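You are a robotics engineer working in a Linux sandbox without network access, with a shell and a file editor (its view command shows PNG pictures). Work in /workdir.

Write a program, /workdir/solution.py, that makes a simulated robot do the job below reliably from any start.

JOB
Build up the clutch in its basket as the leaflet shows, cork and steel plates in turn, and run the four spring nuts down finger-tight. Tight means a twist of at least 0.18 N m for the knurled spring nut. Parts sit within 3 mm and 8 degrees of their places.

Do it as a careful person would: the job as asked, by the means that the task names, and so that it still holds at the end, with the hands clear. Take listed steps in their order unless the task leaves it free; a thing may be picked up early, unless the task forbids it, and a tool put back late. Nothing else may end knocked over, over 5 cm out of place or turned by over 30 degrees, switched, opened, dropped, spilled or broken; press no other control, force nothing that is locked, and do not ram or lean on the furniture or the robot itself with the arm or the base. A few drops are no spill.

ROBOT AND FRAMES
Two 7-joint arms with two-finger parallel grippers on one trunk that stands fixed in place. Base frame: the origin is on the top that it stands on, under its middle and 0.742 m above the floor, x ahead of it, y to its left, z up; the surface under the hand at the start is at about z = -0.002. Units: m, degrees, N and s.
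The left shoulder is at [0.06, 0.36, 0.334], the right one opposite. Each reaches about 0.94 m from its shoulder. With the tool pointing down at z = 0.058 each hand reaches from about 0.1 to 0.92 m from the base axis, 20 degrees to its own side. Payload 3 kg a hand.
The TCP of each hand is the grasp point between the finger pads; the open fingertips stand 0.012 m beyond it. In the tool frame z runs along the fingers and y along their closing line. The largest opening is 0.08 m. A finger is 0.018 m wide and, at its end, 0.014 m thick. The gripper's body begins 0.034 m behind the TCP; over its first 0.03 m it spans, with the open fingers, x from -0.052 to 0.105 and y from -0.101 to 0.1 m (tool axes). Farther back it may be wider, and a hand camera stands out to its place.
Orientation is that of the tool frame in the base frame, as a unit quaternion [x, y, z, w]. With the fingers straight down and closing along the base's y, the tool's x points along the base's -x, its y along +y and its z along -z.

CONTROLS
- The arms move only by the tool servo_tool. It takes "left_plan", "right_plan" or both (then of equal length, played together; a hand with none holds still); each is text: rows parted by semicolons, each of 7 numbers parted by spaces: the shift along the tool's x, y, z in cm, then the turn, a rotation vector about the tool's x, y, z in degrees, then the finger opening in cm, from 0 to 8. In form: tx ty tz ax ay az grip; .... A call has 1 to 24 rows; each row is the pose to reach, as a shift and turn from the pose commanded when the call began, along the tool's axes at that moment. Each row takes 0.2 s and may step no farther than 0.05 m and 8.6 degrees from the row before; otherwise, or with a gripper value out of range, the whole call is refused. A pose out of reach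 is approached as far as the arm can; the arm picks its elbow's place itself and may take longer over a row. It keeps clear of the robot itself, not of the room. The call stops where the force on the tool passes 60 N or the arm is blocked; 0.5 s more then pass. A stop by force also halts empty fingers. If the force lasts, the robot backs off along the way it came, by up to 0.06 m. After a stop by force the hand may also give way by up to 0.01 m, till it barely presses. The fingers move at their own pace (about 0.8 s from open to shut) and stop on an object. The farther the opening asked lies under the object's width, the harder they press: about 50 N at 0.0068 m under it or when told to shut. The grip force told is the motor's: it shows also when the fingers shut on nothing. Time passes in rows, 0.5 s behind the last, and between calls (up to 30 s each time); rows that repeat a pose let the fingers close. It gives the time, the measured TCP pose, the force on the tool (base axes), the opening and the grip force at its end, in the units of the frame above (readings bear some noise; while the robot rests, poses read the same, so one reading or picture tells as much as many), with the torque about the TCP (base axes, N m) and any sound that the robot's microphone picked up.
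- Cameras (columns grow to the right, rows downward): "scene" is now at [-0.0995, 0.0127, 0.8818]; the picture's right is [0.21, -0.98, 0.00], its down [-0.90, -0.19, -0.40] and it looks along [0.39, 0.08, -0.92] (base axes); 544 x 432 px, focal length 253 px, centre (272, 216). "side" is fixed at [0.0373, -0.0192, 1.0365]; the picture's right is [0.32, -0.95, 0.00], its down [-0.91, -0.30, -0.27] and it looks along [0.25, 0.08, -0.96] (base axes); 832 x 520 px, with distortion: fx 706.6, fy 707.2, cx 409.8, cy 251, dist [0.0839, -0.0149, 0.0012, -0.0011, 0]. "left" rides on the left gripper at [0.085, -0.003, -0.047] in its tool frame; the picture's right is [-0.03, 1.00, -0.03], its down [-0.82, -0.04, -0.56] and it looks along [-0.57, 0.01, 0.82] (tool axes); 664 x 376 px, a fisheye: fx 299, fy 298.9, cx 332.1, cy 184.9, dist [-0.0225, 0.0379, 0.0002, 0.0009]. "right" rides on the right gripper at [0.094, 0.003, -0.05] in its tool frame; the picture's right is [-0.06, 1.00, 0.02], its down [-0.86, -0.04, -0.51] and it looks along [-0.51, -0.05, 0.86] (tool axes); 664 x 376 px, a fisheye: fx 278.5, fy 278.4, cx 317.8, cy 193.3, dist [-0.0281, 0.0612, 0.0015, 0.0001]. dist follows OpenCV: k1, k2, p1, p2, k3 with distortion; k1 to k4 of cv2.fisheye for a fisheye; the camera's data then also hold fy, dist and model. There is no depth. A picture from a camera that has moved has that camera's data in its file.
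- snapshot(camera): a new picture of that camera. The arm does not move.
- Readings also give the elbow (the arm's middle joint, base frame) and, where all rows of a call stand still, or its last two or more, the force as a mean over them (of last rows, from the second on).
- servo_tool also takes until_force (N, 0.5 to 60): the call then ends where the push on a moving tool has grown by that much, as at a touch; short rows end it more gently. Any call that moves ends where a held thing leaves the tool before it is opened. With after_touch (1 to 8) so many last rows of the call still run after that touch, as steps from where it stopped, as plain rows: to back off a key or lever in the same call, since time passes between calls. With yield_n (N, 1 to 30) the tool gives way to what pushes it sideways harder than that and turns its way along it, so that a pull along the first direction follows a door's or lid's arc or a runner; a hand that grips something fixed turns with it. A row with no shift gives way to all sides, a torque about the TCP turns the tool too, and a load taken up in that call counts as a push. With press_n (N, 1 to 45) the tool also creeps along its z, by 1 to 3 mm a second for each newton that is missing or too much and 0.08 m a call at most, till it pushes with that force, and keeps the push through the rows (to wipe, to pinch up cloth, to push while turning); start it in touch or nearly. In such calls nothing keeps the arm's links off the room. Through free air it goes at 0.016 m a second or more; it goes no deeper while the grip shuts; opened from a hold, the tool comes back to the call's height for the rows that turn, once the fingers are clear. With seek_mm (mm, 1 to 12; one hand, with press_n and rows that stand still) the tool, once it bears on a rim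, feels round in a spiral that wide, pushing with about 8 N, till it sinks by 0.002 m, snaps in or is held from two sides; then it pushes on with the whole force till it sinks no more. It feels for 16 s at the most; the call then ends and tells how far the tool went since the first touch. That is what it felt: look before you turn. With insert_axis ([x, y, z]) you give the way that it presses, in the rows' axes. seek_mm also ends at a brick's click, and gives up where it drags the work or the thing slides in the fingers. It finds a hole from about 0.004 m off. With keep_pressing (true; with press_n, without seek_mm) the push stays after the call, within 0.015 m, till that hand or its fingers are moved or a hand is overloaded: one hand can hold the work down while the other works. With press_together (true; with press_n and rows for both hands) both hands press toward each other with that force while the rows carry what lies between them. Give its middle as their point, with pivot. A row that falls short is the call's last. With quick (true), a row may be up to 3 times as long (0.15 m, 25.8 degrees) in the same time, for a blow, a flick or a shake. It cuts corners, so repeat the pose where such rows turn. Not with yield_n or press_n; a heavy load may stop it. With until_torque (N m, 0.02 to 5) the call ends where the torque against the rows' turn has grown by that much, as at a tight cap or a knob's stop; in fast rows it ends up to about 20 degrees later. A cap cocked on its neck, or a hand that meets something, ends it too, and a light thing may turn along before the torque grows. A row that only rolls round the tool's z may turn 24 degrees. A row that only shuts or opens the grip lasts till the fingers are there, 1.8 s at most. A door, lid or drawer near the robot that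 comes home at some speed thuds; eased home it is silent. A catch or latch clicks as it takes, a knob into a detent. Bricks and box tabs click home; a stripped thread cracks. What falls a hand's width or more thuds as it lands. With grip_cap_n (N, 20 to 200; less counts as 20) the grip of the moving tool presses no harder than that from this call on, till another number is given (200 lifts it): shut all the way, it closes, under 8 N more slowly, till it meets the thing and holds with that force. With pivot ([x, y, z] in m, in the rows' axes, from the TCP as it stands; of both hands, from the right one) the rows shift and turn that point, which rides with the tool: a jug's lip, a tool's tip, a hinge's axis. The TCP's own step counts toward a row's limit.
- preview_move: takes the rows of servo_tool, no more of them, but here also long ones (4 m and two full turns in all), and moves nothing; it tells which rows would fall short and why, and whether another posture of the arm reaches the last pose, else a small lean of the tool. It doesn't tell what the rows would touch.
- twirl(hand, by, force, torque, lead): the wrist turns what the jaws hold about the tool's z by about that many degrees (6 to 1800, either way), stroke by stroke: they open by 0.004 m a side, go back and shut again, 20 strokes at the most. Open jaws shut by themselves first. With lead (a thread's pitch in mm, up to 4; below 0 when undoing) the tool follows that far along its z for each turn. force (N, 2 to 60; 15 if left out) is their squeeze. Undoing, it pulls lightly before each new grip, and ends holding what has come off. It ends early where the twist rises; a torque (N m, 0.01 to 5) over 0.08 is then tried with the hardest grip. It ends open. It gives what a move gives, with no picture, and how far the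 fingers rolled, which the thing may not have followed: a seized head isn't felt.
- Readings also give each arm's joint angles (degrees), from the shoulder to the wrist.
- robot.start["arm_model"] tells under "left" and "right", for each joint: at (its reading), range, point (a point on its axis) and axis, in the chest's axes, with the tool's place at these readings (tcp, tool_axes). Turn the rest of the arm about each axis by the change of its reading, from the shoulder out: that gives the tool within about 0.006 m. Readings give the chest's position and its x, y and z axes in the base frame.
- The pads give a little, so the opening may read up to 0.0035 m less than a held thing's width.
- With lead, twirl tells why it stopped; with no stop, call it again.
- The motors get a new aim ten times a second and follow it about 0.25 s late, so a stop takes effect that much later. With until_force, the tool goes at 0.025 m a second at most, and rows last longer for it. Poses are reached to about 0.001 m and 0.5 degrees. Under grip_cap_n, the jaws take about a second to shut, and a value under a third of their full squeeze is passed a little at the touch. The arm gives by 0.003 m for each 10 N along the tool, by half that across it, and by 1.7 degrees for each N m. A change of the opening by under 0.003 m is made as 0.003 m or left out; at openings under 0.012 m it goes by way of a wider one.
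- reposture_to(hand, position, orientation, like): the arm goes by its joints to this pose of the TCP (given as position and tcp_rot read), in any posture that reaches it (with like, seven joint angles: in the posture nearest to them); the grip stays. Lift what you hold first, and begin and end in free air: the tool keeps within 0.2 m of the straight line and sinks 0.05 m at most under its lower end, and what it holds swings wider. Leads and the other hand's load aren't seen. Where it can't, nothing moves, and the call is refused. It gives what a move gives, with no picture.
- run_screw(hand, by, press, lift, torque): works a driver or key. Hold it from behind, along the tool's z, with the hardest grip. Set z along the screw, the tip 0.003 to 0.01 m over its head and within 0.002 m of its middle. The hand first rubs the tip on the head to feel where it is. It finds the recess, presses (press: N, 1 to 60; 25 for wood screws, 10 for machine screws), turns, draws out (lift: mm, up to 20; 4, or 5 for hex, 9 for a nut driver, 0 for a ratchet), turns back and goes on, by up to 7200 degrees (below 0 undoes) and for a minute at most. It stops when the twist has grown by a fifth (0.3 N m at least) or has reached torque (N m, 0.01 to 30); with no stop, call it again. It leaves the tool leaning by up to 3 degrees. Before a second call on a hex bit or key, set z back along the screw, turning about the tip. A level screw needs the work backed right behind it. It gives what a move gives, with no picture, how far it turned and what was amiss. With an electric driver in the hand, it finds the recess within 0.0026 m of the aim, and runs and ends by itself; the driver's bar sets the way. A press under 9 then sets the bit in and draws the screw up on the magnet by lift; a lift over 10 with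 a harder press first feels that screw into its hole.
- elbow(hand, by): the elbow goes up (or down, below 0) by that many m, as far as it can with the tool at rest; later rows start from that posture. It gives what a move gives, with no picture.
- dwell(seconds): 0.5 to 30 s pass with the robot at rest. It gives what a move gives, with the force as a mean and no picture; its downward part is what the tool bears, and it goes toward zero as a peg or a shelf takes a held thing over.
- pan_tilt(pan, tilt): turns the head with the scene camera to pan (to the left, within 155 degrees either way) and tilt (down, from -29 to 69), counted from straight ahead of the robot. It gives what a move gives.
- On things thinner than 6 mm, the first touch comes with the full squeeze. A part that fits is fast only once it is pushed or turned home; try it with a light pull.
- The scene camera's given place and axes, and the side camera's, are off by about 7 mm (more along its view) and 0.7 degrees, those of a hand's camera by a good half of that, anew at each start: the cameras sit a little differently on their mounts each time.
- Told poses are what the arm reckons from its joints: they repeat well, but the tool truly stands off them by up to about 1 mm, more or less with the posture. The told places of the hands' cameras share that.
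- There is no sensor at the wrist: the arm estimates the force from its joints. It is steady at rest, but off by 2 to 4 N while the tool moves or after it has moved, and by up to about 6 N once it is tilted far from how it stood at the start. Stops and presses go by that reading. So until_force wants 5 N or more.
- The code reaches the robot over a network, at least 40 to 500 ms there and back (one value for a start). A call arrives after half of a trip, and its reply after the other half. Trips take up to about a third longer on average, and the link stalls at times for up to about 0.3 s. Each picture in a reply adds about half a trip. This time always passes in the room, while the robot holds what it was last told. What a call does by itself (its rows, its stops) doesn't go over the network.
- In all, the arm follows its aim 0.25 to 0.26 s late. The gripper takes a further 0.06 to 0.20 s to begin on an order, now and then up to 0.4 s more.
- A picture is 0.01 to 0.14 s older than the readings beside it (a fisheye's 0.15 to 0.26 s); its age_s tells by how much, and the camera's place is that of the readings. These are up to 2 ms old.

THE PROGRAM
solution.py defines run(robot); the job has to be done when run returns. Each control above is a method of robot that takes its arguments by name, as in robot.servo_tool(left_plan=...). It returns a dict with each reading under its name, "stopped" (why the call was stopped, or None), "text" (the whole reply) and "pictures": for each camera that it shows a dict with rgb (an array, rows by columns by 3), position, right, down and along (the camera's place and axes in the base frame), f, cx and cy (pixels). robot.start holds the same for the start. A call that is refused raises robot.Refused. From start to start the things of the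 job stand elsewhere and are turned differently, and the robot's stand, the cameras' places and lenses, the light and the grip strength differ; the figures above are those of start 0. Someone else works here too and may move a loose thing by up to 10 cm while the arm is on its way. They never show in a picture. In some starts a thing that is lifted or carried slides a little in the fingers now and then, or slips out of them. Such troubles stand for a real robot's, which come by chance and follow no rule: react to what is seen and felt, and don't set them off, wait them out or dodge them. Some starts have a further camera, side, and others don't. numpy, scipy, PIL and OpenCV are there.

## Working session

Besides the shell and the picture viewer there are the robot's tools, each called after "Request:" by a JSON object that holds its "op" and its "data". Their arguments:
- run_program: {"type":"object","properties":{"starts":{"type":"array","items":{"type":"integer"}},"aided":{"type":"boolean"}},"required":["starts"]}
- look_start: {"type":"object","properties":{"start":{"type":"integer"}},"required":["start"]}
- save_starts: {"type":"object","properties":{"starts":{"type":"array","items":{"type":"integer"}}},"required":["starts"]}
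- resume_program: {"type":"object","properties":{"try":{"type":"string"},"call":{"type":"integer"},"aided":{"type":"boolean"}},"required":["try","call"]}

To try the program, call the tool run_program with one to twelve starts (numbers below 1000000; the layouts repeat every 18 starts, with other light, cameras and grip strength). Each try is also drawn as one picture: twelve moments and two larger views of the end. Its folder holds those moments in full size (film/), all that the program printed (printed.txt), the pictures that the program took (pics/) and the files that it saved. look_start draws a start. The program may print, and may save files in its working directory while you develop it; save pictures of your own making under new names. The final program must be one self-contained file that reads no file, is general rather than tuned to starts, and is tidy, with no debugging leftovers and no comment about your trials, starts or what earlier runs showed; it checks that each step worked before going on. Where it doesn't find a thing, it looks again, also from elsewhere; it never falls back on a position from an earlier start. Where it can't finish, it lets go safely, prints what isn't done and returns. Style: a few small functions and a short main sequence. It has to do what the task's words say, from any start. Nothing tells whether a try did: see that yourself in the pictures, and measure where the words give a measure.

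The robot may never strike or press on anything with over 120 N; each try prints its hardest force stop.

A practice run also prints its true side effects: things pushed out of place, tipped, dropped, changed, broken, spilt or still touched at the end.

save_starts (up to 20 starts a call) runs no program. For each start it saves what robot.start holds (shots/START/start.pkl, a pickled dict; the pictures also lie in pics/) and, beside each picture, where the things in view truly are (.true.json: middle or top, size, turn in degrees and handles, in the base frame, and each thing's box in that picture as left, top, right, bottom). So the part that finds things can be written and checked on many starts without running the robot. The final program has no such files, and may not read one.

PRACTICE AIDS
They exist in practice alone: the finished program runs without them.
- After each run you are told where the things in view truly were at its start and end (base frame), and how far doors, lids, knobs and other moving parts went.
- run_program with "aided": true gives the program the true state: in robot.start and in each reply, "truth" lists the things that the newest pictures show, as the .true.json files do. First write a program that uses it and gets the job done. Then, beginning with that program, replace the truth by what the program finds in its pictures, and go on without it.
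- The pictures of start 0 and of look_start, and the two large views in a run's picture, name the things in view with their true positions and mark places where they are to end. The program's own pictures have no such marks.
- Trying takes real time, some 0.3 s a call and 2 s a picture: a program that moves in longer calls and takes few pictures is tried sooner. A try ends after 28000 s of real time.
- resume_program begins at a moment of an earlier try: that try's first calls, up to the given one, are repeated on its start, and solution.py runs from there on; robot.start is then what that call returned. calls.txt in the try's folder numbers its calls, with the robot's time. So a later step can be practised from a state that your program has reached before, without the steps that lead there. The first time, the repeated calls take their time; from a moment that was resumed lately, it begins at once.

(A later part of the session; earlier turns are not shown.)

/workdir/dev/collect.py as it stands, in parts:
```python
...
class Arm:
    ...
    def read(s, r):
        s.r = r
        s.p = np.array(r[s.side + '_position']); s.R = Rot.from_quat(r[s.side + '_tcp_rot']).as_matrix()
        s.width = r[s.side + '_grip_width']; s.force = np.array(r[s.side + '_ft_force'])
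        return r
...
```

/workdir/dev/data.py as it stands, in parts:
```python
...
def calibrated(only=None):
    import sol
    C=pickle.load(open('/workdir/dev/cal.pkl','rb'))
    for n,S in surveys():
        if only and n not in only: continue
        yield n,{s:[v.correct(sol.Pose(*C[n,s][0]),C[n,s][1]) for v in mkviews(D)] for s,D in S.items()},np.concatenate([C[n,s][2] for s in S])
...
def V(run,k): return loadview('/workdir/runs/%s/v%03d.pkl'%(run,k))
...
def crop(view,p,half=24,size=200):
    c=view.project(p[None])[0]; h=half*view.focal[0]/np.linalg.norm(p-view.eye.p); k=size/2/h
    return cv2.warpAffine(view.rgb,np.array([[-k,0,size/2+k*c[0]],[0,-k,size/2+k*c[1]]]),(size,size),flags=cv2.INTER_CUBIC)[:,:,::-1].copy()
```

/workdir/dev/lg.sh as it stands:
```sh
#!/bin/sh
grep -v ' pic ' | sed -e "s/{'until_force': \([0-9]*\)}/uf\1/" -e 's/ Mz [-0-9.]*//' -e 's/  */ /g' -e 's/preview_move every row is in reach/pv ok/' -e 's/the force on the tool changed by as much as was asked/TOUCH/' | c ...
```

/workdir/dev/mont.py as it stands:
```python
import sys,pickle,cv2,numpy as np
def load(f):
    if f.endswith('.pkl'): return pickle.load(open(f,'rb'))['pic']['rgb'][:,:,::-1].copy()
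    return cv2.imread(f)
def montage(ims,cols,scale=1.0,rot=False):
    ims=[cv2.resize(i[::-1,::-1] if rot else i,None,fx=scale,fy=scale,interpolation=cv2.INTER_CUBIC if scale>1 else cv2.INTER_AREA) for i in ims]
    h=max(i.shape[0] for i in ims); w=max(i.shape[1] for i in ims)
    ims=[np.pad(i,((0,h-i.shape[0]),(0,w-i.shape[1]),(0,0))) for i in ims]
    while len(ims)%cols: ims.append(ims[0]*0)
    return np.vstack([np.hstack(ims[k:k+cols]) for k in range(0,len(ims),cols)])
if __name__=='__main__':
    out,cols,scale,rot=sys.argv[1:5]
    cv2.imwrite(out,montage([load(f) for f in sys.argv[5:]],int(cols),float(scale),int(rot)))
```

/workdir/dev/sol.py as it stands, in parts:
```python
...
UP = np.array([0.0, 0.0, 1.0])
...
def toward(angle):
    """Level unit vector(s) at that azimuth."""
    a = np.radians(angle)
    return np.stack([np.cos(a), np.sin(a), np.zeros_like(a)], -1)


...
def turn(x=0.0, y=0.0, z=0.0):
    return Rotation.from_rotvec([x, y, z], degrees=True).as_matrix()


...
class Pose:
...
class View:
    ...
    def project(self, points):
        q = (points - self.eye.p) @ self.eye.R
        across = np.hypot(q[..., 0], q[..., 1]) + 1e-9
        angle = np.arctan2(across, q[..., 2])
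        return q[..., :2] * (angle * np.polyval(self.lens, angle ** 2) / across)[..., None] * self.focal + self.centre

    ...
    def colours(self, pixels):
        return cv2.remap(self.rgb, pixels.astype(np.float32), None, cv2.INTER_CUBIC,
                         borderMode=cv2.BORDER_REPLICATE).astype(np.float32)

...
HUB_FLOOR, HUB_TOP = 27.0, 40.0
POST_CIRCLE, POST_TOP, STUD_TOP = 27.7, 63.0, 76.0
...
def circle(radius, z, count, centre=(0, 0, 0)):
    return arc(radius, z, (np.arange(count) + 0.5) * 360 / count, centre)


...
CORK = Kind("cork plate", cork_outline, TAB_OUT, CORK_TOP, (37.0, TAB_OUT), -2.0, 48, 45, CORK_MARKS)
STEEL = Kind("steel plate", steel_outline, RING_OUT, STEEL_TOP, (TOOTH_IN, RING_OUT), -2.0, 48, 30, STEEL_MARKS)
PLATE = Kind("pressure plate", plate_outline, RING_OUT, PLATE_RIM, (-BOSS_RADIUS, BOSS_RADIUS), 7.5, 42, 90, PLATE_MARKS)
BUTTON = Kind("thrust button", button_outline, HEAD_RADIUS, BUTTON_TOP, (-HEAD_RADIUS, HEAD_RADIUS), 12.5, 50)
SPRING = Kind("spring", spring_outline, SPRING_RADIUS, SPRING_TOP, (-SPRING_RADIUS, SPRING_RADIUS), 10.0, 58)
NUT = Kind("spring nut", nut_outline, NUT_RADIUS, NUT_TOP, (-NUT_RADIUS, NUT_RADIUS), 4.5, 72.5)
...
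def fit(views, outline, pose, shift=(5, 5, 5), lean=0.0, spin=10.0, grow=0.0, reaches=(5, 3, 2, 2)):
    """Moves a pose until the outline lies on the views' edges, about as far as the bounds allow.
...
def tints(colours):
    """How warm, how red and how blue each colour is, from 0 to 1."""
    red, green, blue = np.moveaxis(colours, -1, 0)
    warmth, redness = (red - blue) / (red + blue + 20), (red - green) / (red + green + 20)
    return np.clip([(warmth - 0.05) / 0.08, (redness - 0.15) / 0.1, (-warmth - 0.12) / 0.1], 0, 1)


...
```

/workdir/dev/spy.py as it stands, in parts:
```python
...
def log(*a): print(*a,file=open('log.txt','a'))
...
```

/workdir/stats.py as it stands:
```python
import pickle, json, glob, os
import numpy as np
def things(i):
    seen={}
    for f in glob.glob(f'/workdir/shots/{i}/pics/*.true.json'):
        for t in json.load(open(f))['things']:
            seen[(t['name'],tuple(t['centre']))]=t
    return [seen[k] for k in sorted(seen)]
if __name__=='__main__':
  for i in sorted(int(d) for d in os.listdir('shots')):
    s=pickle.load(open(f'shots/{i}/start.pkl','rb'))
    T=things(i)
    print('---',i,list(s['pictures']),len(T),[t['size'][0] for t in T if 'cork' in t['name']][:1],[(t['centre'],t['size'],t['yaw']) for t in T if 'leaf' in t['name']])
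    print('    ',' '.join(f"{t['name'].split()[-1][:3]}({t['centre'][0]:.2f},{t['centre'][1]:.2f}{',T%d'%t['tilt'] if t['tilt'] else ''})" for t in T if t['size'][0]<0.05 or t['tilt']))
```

```bash
cd /workdir && for s in 0 1 4 21; do echo "--- $s"; grep -B6 "TROUBLE the .* \(slipped\|has slid\)" runs/020_start$s/log.txt | sh dev/lg.sh 190; done
```

```text
--- 0
 #180 t344 servo r uf7 [297.9 391.2 27.3] h94.6 [0.16 0.01] F [0.1, 0.7, -0.5] w26.2 0.0 [ 68 72 9 48 -10 60 -19] 
 #181 t346 servo r {'grip_cap_n': 200} [297.7 391.4 27.9] h94.2 [ 0.1 -0.4] F [0.2, 0.6, 1.7] w15.4 50.2 [ 68 72 9 49 -10 60 -18] 
 #182 t348 servo r [297.6 391.1 51.8] h94.1 [ 0.09 -0.24] F [-0.4, 1.3, 0.2] w15.4 50.0 [ 68 68 9 51 -10 61 -18] 
 #183 t349 servo r [297.5 391.1 113.9] h94.1 [ 0.01 -0.16] F [-0.2, 0.1, -2.2] w15.4 50.2 [ 67 62 10 54 -9 64 -18] 
 #184 pv ok
 #185 t355 servo r [243.3 148.3 114.8] h-176.4 [ 0.24 -0.45] F [-0.8, 0.7, 0.4] w0.0 34.1 [ 41 22 28 129 -18 33 -101] the held thing left the tool 
TROUBLE the cork plate slipped out
--
 #268 t515 servo l [319.6 0.5 229.1] h1.6 [0. 0.] F [-0.3, 0.6, -0.2] w15.4 50.1 [ 49 -9 5 146 1 43 55] 
 #269 pv ok
 #270 t518 servo l [277.2 102.8 114.2] h-45.8 [0.45 0.18] F [0.3, 1.6, 0.5] w15.4 50.4 [ 51 -7 -2 168 1 19 3] 
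 fit cork_outline 1 [-0.23 0.05 0.74] [ 0.1 -1.04 1.1 ] 0.25
TROUBLE the cork plate has slid in the fingers
--- 1
 fit plate_outline 1 [-0.61 0.33 0.05] [-0. -0. 0.] 0.83
 #273 t531 servo r uf12 [384.6 188. 49.8] h147.2 [-0.03 -0.11] F [0.1, -0.1, 0.5] w35.3 0.0 [ 57 39 3 106 -3 34 -86] 
 #274 t534 servo r uf7 [384.8 188.5 35.6] h147.2 [-0.03 -0.11] F [-1.6, -1.6, 0.3] w35.3 0.0 [ 57 41 3 106 -3 33 -86] 
 #275 t535 servo r {'grip_cap_n': 200} [384.7 188.4 35.5] h147.2 [-0.03 -0.11] F [-1.4, -1.5, 0.3] w25.2 59.9 [ 57 41 3 106 -3 33 -86] 
 #276 t537 servo r [385.3 188.3 60.8] h147.2 [-0.03 -0.11] F [-0.4, 0.3, -1.6] w25.2 60.8 [ 56 38 3 106 -3 36 -86] 
 #277 t539 servo r [384.3 188.2 117.6] h147.2 [ 0.08 -0.14] F [0.4, -0.1, -0.5] w0.0 40.9 [ 57 31 2 108 -2 41 -87] the held thing left the tool 
TROUBLE the pressure plate slipped out
--
 #401 t797 servo r [ 380.7 -150.2 400.5] h90.0 [0.16 0. ] F [0.2, 1.2, -0.4] w16.8 60.1 [ 37 -32 -3 140 -2 72 -55] 
 #402 t798 servo l [380.1 150.6 400.2] h-89.8 [ 0. -0.32] F [0.6, -0.5, 0.7] w14.6 0.1 [ 87 -46 -42 138 -29 80 -30] 
 #403 t802 servo l [379.9 275. 630.1] h-45.0 [-0.19 -0.17] F [0.9, -1.3, 0.6] w14.6 0.1 [ 72 -42 -29 104 -21 113 -4] 
 #404 t804 repos l [380. 274.8 629.8] h-45.0 [-0.21 0.09] F [-0.1, 0.8, 0.1] w14.6 0.0 [ 15 -32 0 105 0 107 -30] 
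 #405 pv ok
 #406 t807 servo r [ 351.3 -109.4 330.2] h80.8 [0.09 0.07] F [0.3, -0.9, -0.6] w0.0 41.2 [ 38 -29 3 148 1 61 -41] the held thing left the tool ['heard: thud']
TROUBLE the thrust button slipped out
--- 4
 #149 t260 servo l uf7 [ 274.2 -267.7 27.9] h-46.4 [0.26 0.02] F [-3.2, 3.9, 3.4] w23.4 0.1 [76 46 -5 99 7 36 20] 
 #150 t261 servo l {'grip_cap_n': 200} [ 274.3 -268.6 28.2] h-46.4 [ 0.02 -0.26] F [-3.2, 1.3, 2.5] w12.8 65.9 [76 46 -6 98 7 36 21] 
 #151 t263 servo l [ 275. -267.5 51. ] h-46.5 [-0.15 -0.06] F [1.0, 0.5, -0.9] w12.8 65.8 [ 77 43 -6 100 6 38 21] 
 #152 t264 servo l [ 274.4 -267.9 112.9] h-46.4 [-0.26 -0.02] F [-0.1, 1.4, -0.9] w12.8 66.0 [ 77 36 -6 101 5 44 22] 
 #153 pv ok
 #154 t266 servo l [ 289.5 -171.7 113.9] h-63.8 [-0.22 -0.13] F [-0.3, -0.8, -0.8] w0.0 45.0 [ 72 24 -6 121 4 35 1] the held thing left the tool 
TROUBLE the steel plate slipped out
--- 21
 #218 t358 servo r [ 392.2 -232.1 119.6] h86.3 [-0.16 0.01] F [0.1, 0.2, -2.3] w14.0 37.7 [ 32 -5 -12 164 -2 21 -64] 
 #219 pv ok
 #220 t363 servo r [234. 96.3 118.6] h48.5 [-0.11 -0.3 ] F [0.3, 0.1, -0.3] w14.0 38.0 [ 60 12 9 140 -4 28 24] 
 fit steel_outline 1 [-1.28 -0.76 1.35] [-0.75 0.3 0.54] 0.28
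TROUBLE the steel plate has slid in the fingers
--
 #405 t657 servo l [416.9 -16.4 119.9] h-89.8 [ 0.06 15.03] F [0.0, 0.3, -1.3] w17.9 38.7 [ 50 20 -2 125 -12 48 -32] 
 #406 pv ok
 #407 t660 servo l [269.3 65.8 119.3] h-130.9 [-0.08 15.12] F [1.0, -0.7, -0.7] w17.9 38.5 [ 53 -3 4 159 -29 31 -48] 
 fit button_outline 1 [ 1.35 0.05 -0. ] [-0. 0. -0.] 0.21
TROUBLE the thrust button has slid in the fingers
```

```bash
cd /workdir && grep -B8 -A3 "passed its limit" runs/020_start21/log.txt | sh dev/lg.sh 220; echo; grep -B8 -A3 "passed its limit" runs/020_start0/log.txt | sh dev/lg.sh 220; ls runs/020_start21 | grep -v pkl; cat runs/020_start21/printed.txt
```

```text
 #702 pv ok
 #703 t1114 servo r [ 546.5 -324. 119.5] h20.0 [-0.13 0.09] F [-1.4, 2.2, -0.2] w79.8 0.1 [ 4 12 0 140 0 28 -16] 
 fit spring_outline 3 [-0.29 -0.42 1.05] [-0. 0. 0.08] 0.58
 #705 pv ok
 #706 t1116 servo r [ 546.6 -323.8 159.7] h19.9 [-0.09 -0.13] F [-1.3, -0.7, -0.5] w25.2 0.0 [ 4 6 0 140 0 34 -16] 
 #707 t1117 servo r [ 598.1 -246.3 159.3] h-0.1 [ -0.01 -14.59] F [-1.5, 0.6, 0.0] w25.2 0.0 [ 14 12 -2 137 -9 17 20] 
 #708 t1119 servo r uf12 [ 598.3 -246.4 119.8] h0.0 [ -0.11 -15.06] F [0.2, 0.8, 1.9] w25.2 0.2 [ 15 18 -4 137 -10 11 21] 
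 #709 t1121 servo r [ 598.3 -246.1 73.3] h0.5 [ -0.62 -15.18] F [-2.7, 0.6, 0.8] w25.2 0.1 [ 14 25 -4 136 -11 5 22] the force on the tool passed its limit at 81 N (the readings are from after the stop) 
TROUBLE stopped in row 3 (right hand): the force on the tool passed its limit at 81 N (the readings are from after the stop); the commanded pose is now the measured one
 #710 t1122 servo r [ 598.1 -245.4 120.5] h0.3 [ -0.42 -15.06] F [-1.1, 2.5, -1.1] w25.2 0.0 [ 14 18 -2 137 -10 11 21] 
 #711 t1123 servo r [ 597.2 -245.1 190.4] h0.3 [ -0.42 -15.06] F [0.2, 2.4, -0.5] w79.5 0.1 [ 13 8 -1 137 -7 20 18] 
 #712 t1126 servo r [ 379.8 -319.2 250. ] h-0.4 [ 0.31 21.9 ] F [2.1, 0.8, -0.3] w79.5 0.0 [ 9 -20 -3 150 1 72 6] 
--
 #779 t1229 servo r [ 547.8 -324.7 159.8] h19.9 [ 0.02 -0.11] F [0.8, 1.1, -0.2] w79.5 0.1 [ 8 6 -4 140 1 34 -16] 
 #780 t1231 servo r uf12 [ 547.4 -324.5 120.1] h19.9 [ 0.13 -0.09] F [1.0, 0.8, 1.6] w79.5 0.0 [ 8 12 -4 140 2 28 -17] 
 fit spring_outline 3 [0.11 0.45 0.21] [-0. 0. 0.06] 0.61
 #782 pv ok
 #783 t1233 servo r [ 547.7 -324.4 160.4] h19.9 [-0.04 0.23] F [-0.3, 1.5, -1.7] w24.6 0.0 [ 8 6 -4 139 1 34 -16] 
 #784 t1234 servo r [ 597.7 -245.2 159.8] h-0.1 [ 0.21 -15.06] F [0.7, 0.7, 0.3] w24.6 0.1 [ 19 12 -7 137 -7 16 19] 
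 #785 t1237 servo r uf12 [ 597.3 -245.1 119.8] h-0.0 [ 0.11 -14.93] F [-0.6, 1.9, 0.7] w24.6 0.1 [ 18 18 -7 137 -7 11 19] 
 #786 t1238 servo r [ 597. -243. 69.4] h0.8 [ -0.81 -15.41] F [-1.5, 0.4, 1.7] w24.6 0.0 [ 16 26 -4 136 -7 3 18] the force on the tool passed its limit at 95 N (the readings are from after the stop) 
TROUBLE stopped in row 3 (right hand): the force on the tool passed its limit at 95 N (the readings are from after the stop); the commanded pose is now the measured one
 #787 t1239 servo r [ 596.6 -243.4 120.2] h0.7 [ -0.71 -15.29] F [-0.2, 1.3, -1.2] w24.6 0.1 [ 16 18 -4 138 -6 10 18] 
 #788 t1240 servo r [ 596.3 -242.8 190.7] h0.7 [ -0.71 -15.52] F [0.0, 0.5, -2.4] w79.5 0.1 [ 16 8 -4 138 -6 19 17] 
 #789 t1243 servo r [ 380.4 -319.3 249.6] h-0.1 [ 0.13 22.01] F [0.9, 1.5, -0.6] w79.5 0.1 [ 12 -20 -6 150 0 72 7] 

 #150 pv ok
 #151 t291 servo l [215.7 42.7 113.6] h-45.6 [-0.02 0.26] F [0.5, -0.6, -0.7] w12.8 49.6 [ 42 -4 23 164 5 20 15] 
 fit steel_outline 1 [ 0.29 0.52 -0.52] [-0.06 -0.18 -0.11] 0.64
 #153 t293 servo l uf12 [215.3 42.2 89.3] h-45.2 [-0.02 0.26] F [0.4, -0.7, -2.0] w12.8 50.6 [ 41 2 22 164 -2 15 20] 
 #154 t294 servo l [215.2 42.1 89.4] h-45.2 [-0.02 0.26] F [0.5, -0.8, -2.1] w12.8 50.3 [ 41 2 22 164 -2 15 20] 
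 #155 t295 servo l [216.3 42.6 90.5] h-45.2 [-0.02 0.26] F [0.1, -0.4, -1.8] w12.8 50.0 [ 41 1 22 164 -2 15 20] 
 #156 t300 servo l uf7 [216.4 41.6 54.4] h-45.5 [0.48 0.55] F [-1.0, -1.4, -1.7] w12.8 49.9 [ 44 10 15 162 -15 8 29] the force on the tool passed its limit at 60 N (the readings are from after the stop) 
 IN [ 0.39 -0.62 45.43] h75.0 ax[0.42 0.12] s1.000
 #157 t301 servo l [216.4 41.6 54.4] h-45.5 [0.48 0.55] F [-0.6, -1.3, -1.2] w20.8 0.1 [ 44 10 15 162 -15 8 29] 
 #158 t302 servo l [216.5 41.9 114.3] h-45.6 [0.43 0.44] F [-0.6, -0.2, -0.6] w20.8 0.1 [ 39 -4 26 164 7 20 13] 
calls.txt
film
film.png
log.txt
pics
printed.txt
solution.py
TROUBLE 3 the steel plate has slid in the fingers
TROUBLE 6 the thrust button has slid in the fingers
TROUBLE 10 the spring has moved
TROUBLE 10 stopped in row 3 (right hand): the force on the tool passed its limit 
TROUBLE 10 stopped in row 3 (right hand): the force on the tool passed its limit 
```

View /workdir/runs/020_start21/film.png

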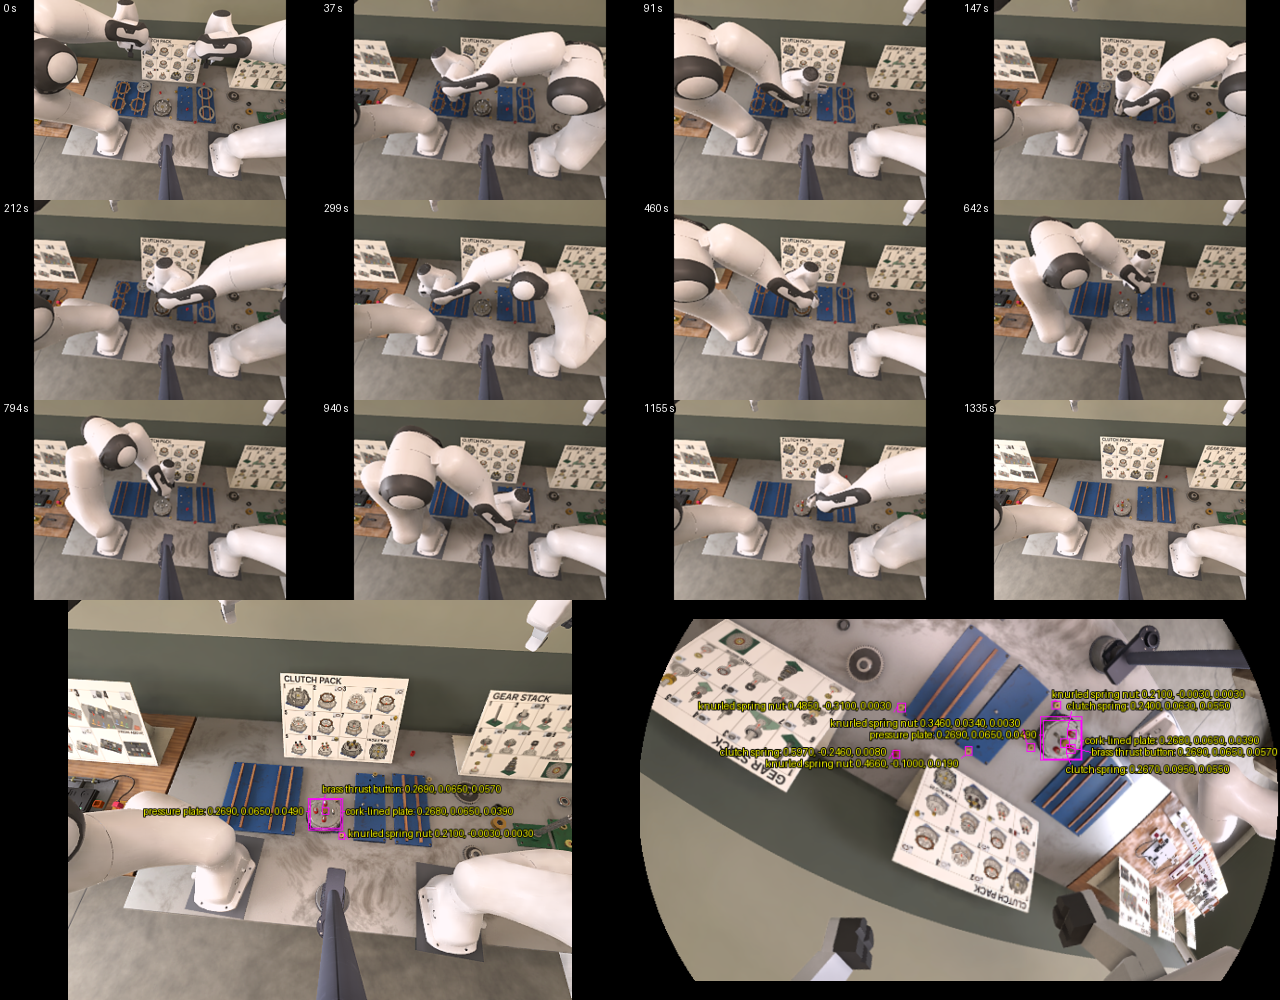

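```bash
cd /workdir && grep -n "=====\|TROUBLE\| pic " runs/020_start21/log.txt | awk '/===== 10/{f=1} f' | tr '\n' ' ' | sed 's/[0-9]*: *#[0-9]* pic//g' | cut -c1-1500; cat dev/t12.py; ls runs/020_start21/film
```

```text
702:===== 10 spring 0  136 right  137 right  138 right  139 right 723:TROUBLE the spring has moved  140 right  141 right  142 right  143 right  144 right  145 right  146 right  147 right  148 right  149 left  150 left  151 left  152 left  153 left  154 left  155 left  156 left  157 left 782:===== 10 spring 1  158 right  159 right  160 right 801:TROUBLE stopped in row 3 (right hand): the force on the tool passed its limit at 81 N (the readings are from after the stop); the commanded pose is now the measured one  161 right  162 right  163 right  164 right  165 right  166 right  167 right  168 right  169 right  170 left  171 left  172 left  173 left  174 left  175 left  176 left  177 left  178 left 860:===== 10 spring 2  179 right  180 right  181 right 881:TROUBLE stopped in row 3 (right hand): the force on the tool passed its limit at 95 N (the readings are from after the stop); the commanded pose is now the measured one  182 right  183 right  184 right  185 right  186 right  187 right  188 right  189 right  190 right  191 left  192 left  193 left  194 left  195 left  196 left  197 left  198 left  199 left 
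from data import *
import sys
ims=[]
for a in sys.argv[2:]:
    run,ks=a.split(':')
    for k in ks.split(','):
        v=V(run,int(k)); im=v.rgb[::-1,::-1,::-1][:,70:-70].copy(); cv2.putText(im,run+' '+k,(3,14),0,.5,(0,255,255),1); ims.append(im)
cv2.imwrite('/workdir/v/a.png',montage(ims,int(sys.argv[1])))
00_0s.png
01_37s.png
02_91s.png
03_147s.png
04_212s.png
05_299s.png
06_460s.png
07_642s.png
08_794s.png
09_940s.png
10_1155s.png
11_1335s.png
```

```bash
cd /workdir/dev
cat > t13.py <<'E'
from data import *
import sol
ims=[]
for n,S,cloud in calibrated():
    im=np.zeros((330,560,3),np.uint8)
    for p in cloud:
        u,v=int(280-p[1]/3.5),int(300-p[0]/3.5)
        z=np.clip(p[2]/250,0,1); c=cv2.applyColorMap(np.uint8([[z*255]]),cv2.COLORMAP_JET)[0,0]
        if 0<=u<560 and 0<=v<330 and p[2]>-15: im[v,u]=c
    cv2.putText(im,'%d n%d'%(n,len(cloud)),(3,13),0,.45,(255,255,255),1); ims.append(im)
cv2.imwrite('/workdir/v/a.png',montage(ims[:9],3))
E
python3 t13.py; python3 - <<'E'
import json,glob
for n in (0,3,5,9):
    t=json.load(open(glob.glob(f'/workdir/shots/{n}/pics/*scene*.true.json')[0]))
    t=t if isinstance(t,list) else t.get('things',t)
    print(n,[(x['name'],x.get('centre'),x.get('size'),x.get('yaw')) for x in t if 'leaf' in x['name']], sorted({x['name'] for x in t}))
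E
```

```text
0 [('clutch pack leaflet', [0.572, 0.084, 0.138], [0.445, 0.204, 0.281], -91.0)] ['brass thrust button', 'clutch pack leaflet', 'clutch spring', 'cork-lined plate', 'knurled spring nut', 'pressure plate', 'toothed steel plate']
3 [('clutch pack leaflet', [0.61, 0.054, 0.134], [0.434, 0.199, 0.274], -87.0)] ['brass thrust button', 'clutch pack leaflet', 'clutch spring', 'cork-lined plate', 'knurled spring nut', 'pressure plate', 'toothed steel plate']
5 [('clutch pack leaflet', [0.619, 0.004, 0.128], [0.413, 0.189, 0.261], -86.0)] ['brass thrust button', 'clutch pack leaflet', 'clutch spring', 'cork-lined plate', 'knurled spring nut', 'pressure plate', 'toothed steel plate']
9 [('clutch pack leaflet', [0.631, 0.018, 0.124], [0.393, 0.18, 0.249], -91.0)] ['brass thrust button', 'clutch pack leaflet', 'clutch spring', 'cork-lined plate', 'knurled spring nut', 'pressure plate', 'toothed steel plate']
```

View /workdir/v/a.png

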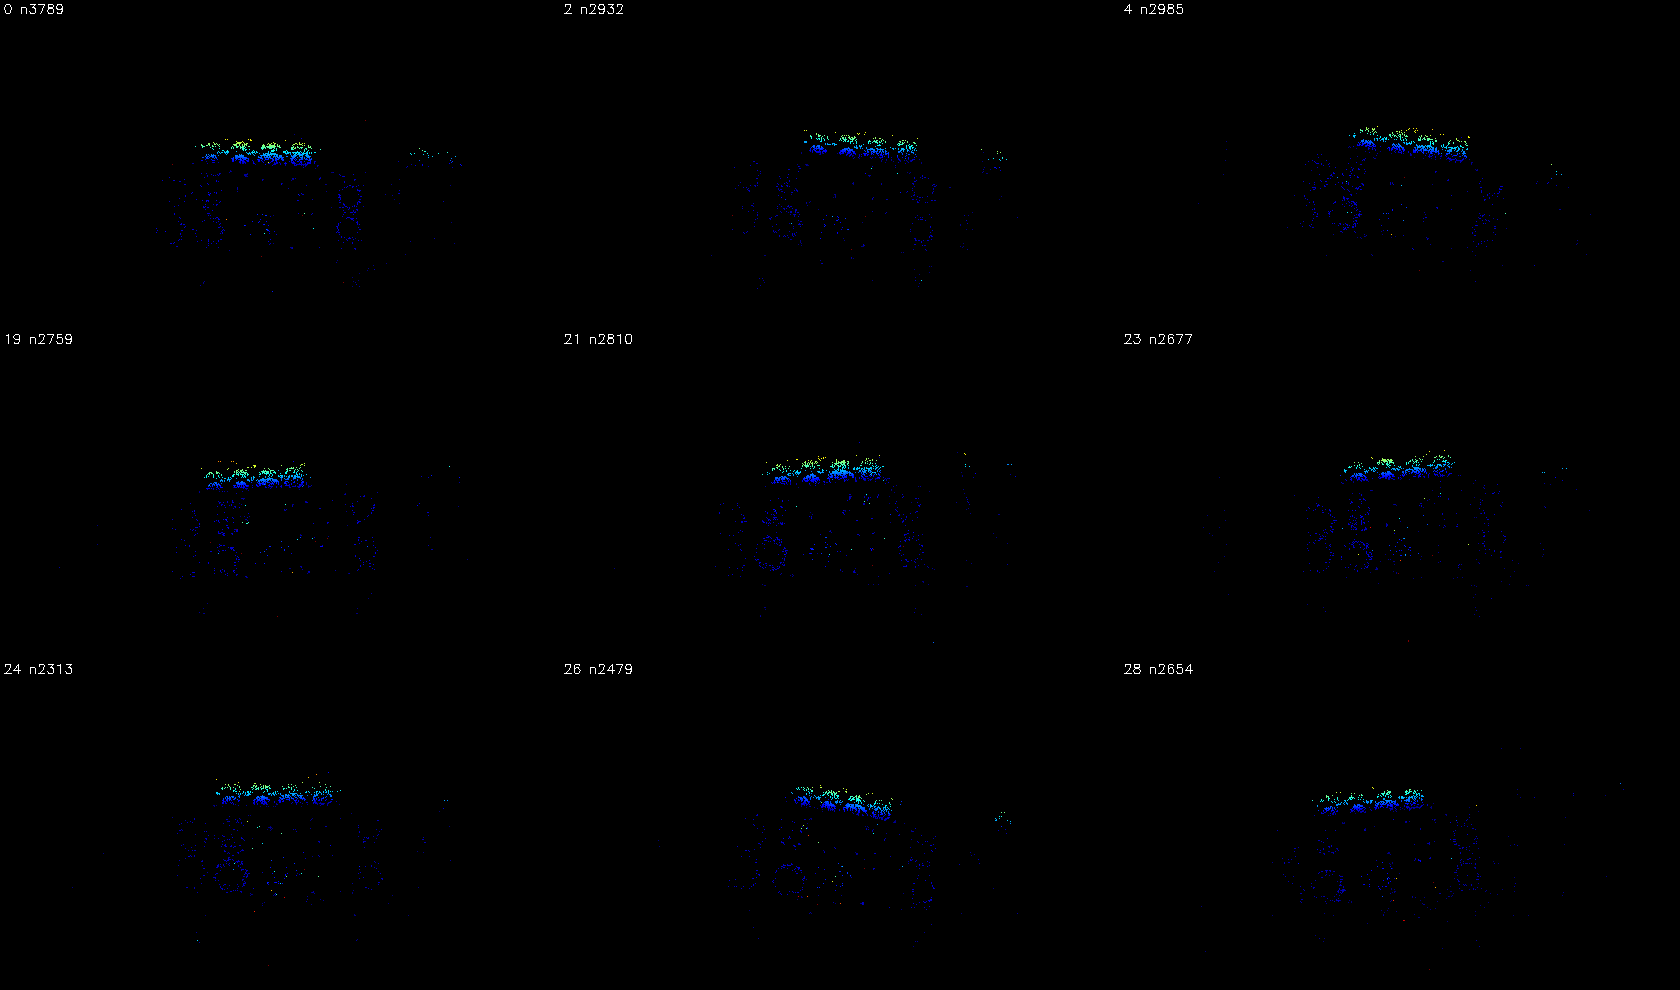

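```bash
cd /workdir/dev && cat >> data.py <<'E'
def seats(pattern='02*'):
    import os,sol
    for d in sorted(glob.glob('/workdir/runs/'+pattern)):
        if not os.path.exists(d+'/state.pkl'): continue
        S={k:sol.Pose(*v) for k,v in pickle.load(open(d+'/state.pkl','rb')).items()}; run=os.path.basename(d)
        for n,k in re.findall(r'SEAT (\d+) pic (\d+)',open(d+'/log.txt').read()):
            vs=[V(run,int(k)-1),V(run,int(k))]
            yield run,int(n),vs,S[vs[0].side]
E
cat > t14.py <<'E'
from data import *
import sol
ims=[]
for run,n,vs,B in seats():
    if run in('020_start1','020_start0') and n not in (8,9,12):
        im=crop(vs[n%2],B(45*sol.UP),68,330); cv2.putText(im,f'{run} {n}',(3,13),0,.45,(0,255,255),1); ims.append(im)
cv2.imwrite('/workdir/v/a.png',montage(ims,5))
E
python3 t14.py
```

```text
(no output)
```

View /workdir/v/a.png

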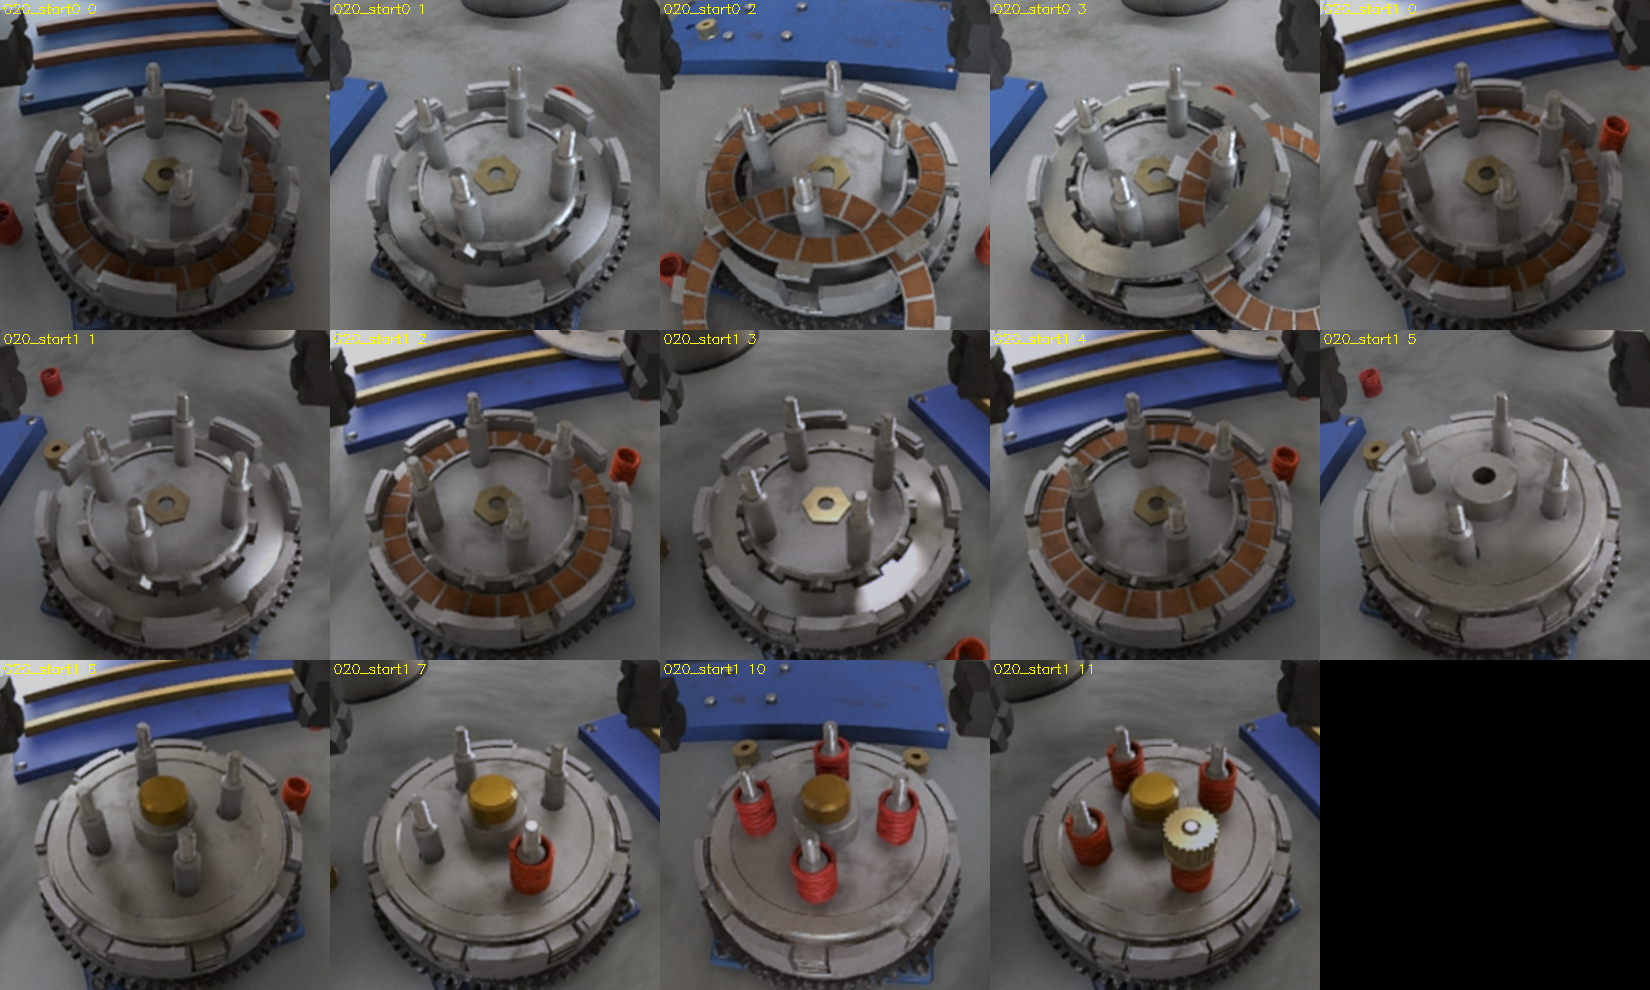

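```bash
cd /workdir/dev && cat > t15.py <<'E'
from data import *
from sol import *
def steps():
    z=HUB_FLOOR
    for k in (CORK,STEEL,CORK,STEEL,CORK,PLATE): yield k,Pose(z*UP,turn(z=15*(k is STEEL))); z+=k.height
    yield BUTTON,Pose(46*UP)
    for k,z in ((SPRING,44.5),(NUT,64)):
        for a in (0,180,90,270): yield k,Pose(POST_CIRCLE*toward(a)+z*UP)
ST=list(steps())
def meas(vs,B,n):
    k,s=ST[n]; P=B@s
    Q,sup=fit(vs,k.outline,P,(2,2,2),lean=2,spin=3,reaches=(3,2,2))
    pts=P(circle(44,k.height,48)[0]) if k.marks else P(circle(6,k.height-1.5,24)[0])
    t=np.array([tints(v.colours(v.project(pts)[None])[0]).mean(1) for v in vs]).mean(0)
    return '%.2f %s t%.1f w%.2f r%.2f'%(sup,np.round(Q.p-P.p,1),Q.tilt,t[0],t[1])
for run,n,vs,B in seats():
    print(run[4:],n,ST[n][0].name[:6],meas(vs,B,n),' | next',meas(vs,B,n+1))
E
python3 t15.py
```

```text
start0 0 cork p 0.41 [-0.3  0.4  0. ] t0.3 w0.78 r0.29  | next 0.31 [-0.6  0.6 -2.1] t0.9 w0.85 r0.29
start0 1 steel  0.39 [ 0.2  0.3 -0. ] t0.4 w0.05 r0.00  | next 0.29 [-0.1 -0.2 -0.3] t1.3 w0.05 r0.00
start0 2 cork p 0.34 [-0.4 -0.5 -0.1] t1.9 w0.62 r0.14  | next 0.31 [0.2 0.4 1.3] t2.0 w0.68 r0.19
start0 3 steel  0.28 [0.5 0.2 0.9] t1.7 w0.05 r0.00  | next 0.28 [-0.2 -0.6 -1.3] t0.5 w0.04 r0.00
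start1 0 cork p 0.48 [0.  0.2 0. ] t0.1 w0.83 r0.37  | next 0.35 [-0.3  0.8 -2.2] t1.4 w0.86 r0.36
start1 1 steel  0.43 [-0.1  0.5  0. ] t0.1 w0.06 r0.00  | next 0.30 [-0.4  0.1 -0.7] t0.5 w0.06 r0.00
start1 2 cork p 0.58 [-0.3  0.   0.2] t0.0 w0.92 r0.45  | next 0.45 [ 0.1 -0.  -0.4] t2.0 w0.92 r0.41
start1 3 steel  0.56 [0.4 0.  0.3] t0.8 w0.14 r0.00  | next 0.33 [ 0.1 -0.6  0.5] t1.5 w0.14 r0.00
start1 4 cork p 0.62 [-0.4 -0.5  0.4] t0.2 w0.93 r0.44  | next 0.35 [-0.3  0.2 -0.5] t1.2 w0.84 r0.24
start1 5 pressu 0.47 [-0.3 -0.2 -0.1] t0.6 w0.04 r0.00  | next 0.10 [ 0.6  0.3 -1.2] t0.8 w0.14 r0.00
start1 6 thrust 0.76 [-0.1 -0.3 -0.4] t1.0 w1.00 r0.01  | next 0.16 [0.1 1.5 0. ] t0.8 w0.06 r0.00
start1 7 spring 0.66 [0.6 0.2 0.2] t0.5 w0.86 r0.82  | next 0.24 [-0.5  0.9  0.1] t0.3 w0.04 r0.00
start1 8 spring 0.59 [ 0.2  0.7 -0.2] t0.2 w0.88 r0.69  | next 0.28 [-0.4  0.5  0.7] t1.2 w0.04 r0.00
start1 9 spring 0.61 [ 0.4  0.4 -0.2] t0.4 w0.88 r0.73  | next 0.17 [-0.1 -0.9  1.8] t0.9 w0.17 r0.00
start1 10 spring 0.66 [-0.1  0.4 -0.4] t1.0 w0.86 r0.70  | next 0.25 [-0.2 -0.5 -0.2] t0.9 w0.26 r0.08
start1 11 spring 0.78 [ 0.  -0.1 -0.1] t0.7 w0.76 r0.00  | next 0.25 [-0.6  0.8 -0.5] t0.6 w0.12 r0.03
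start1 12 spring 0.81 [ 0.6 -0.6  0.1] t0.3 w1.00 r0.00  | next 0.28 [-0.8  0.7  0.2] t0.5 w0.03 r0.00
start21 0 cork p 0.37 [0.2 0.3 0.1] t0.5 w0.68 r0.06  | next 0.27 [ 0.2  0.5 -2.3] t0.0 w0.79 r0.05
start21 1 steel  0.34 [-0.4  0.3  0.1] t0.1 w0.01 r0.00  | next 0.27 [-0.2 -0.1  0.7] t0.6 w0.01 r0.00
start21 2 cork p 0.46 [-0.4  0.5  0.3] t0.3 w0.88 r0.04  | next 0.38 [-0.6 -0.1 -1. ] t1.6 w0.86 r0.04
start21 3 steel  0.45 [ 0.3 -0.   0.6] t0.4 w0.01 r0.00  | next 0.27 [-0.2 -1.1  0.2] t1.4 w0.01 r0.00
start21 4 cork p 0.62 [-0.3  0.2  0.3] t0.2 w0.91 r0.08  | next 0.27 [-0.4 -0.4  0.1] t0.5 w0.75 r0.02
start21 5 pressu 0.48 [ 0.3 -0.  -0.3] t1.1 w0.00 r0.00  | next 0.10 [ 0.4  0.1 -1.4] t0.6 w0.00 r0.00
start21 6 thrust 0.75 [-0.2 -1.3 -0.7] t0.8 w0.99 r0.00  | next 0.15 [ 0.4 -1.   0.8] t0.9 w0.00 r0.00
start21 7 spring 0.70 [-0.2  0.4 -0.9] t0.9 w0.78 r0.74  | next 0.12 [-0.4  0.1  0.9] t0.6 w0.00 r0.00
start21 8 spring 0.67 [ 0.5 -0.1 -0.8] t0.3 w0.86 r0.81  | next 0.12 [-0.4  0.8  1.4] t0.9 w0.00 r0.00
start21 9 spring 0.66 [ 0.4  0.1 -0.6] t1.0 w0.84 r0.80  | next 0.19 [-0.7  0.2  0.6] t1.0 w0.00 r0.00
start4 0 cork p 0.44 [ 0.1 -0.3  0. ] t0.2 w0.75 r0.37  | next 0.25 [-0.3  0.3 -1. ] t1.5 w0.80 r0.32
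```

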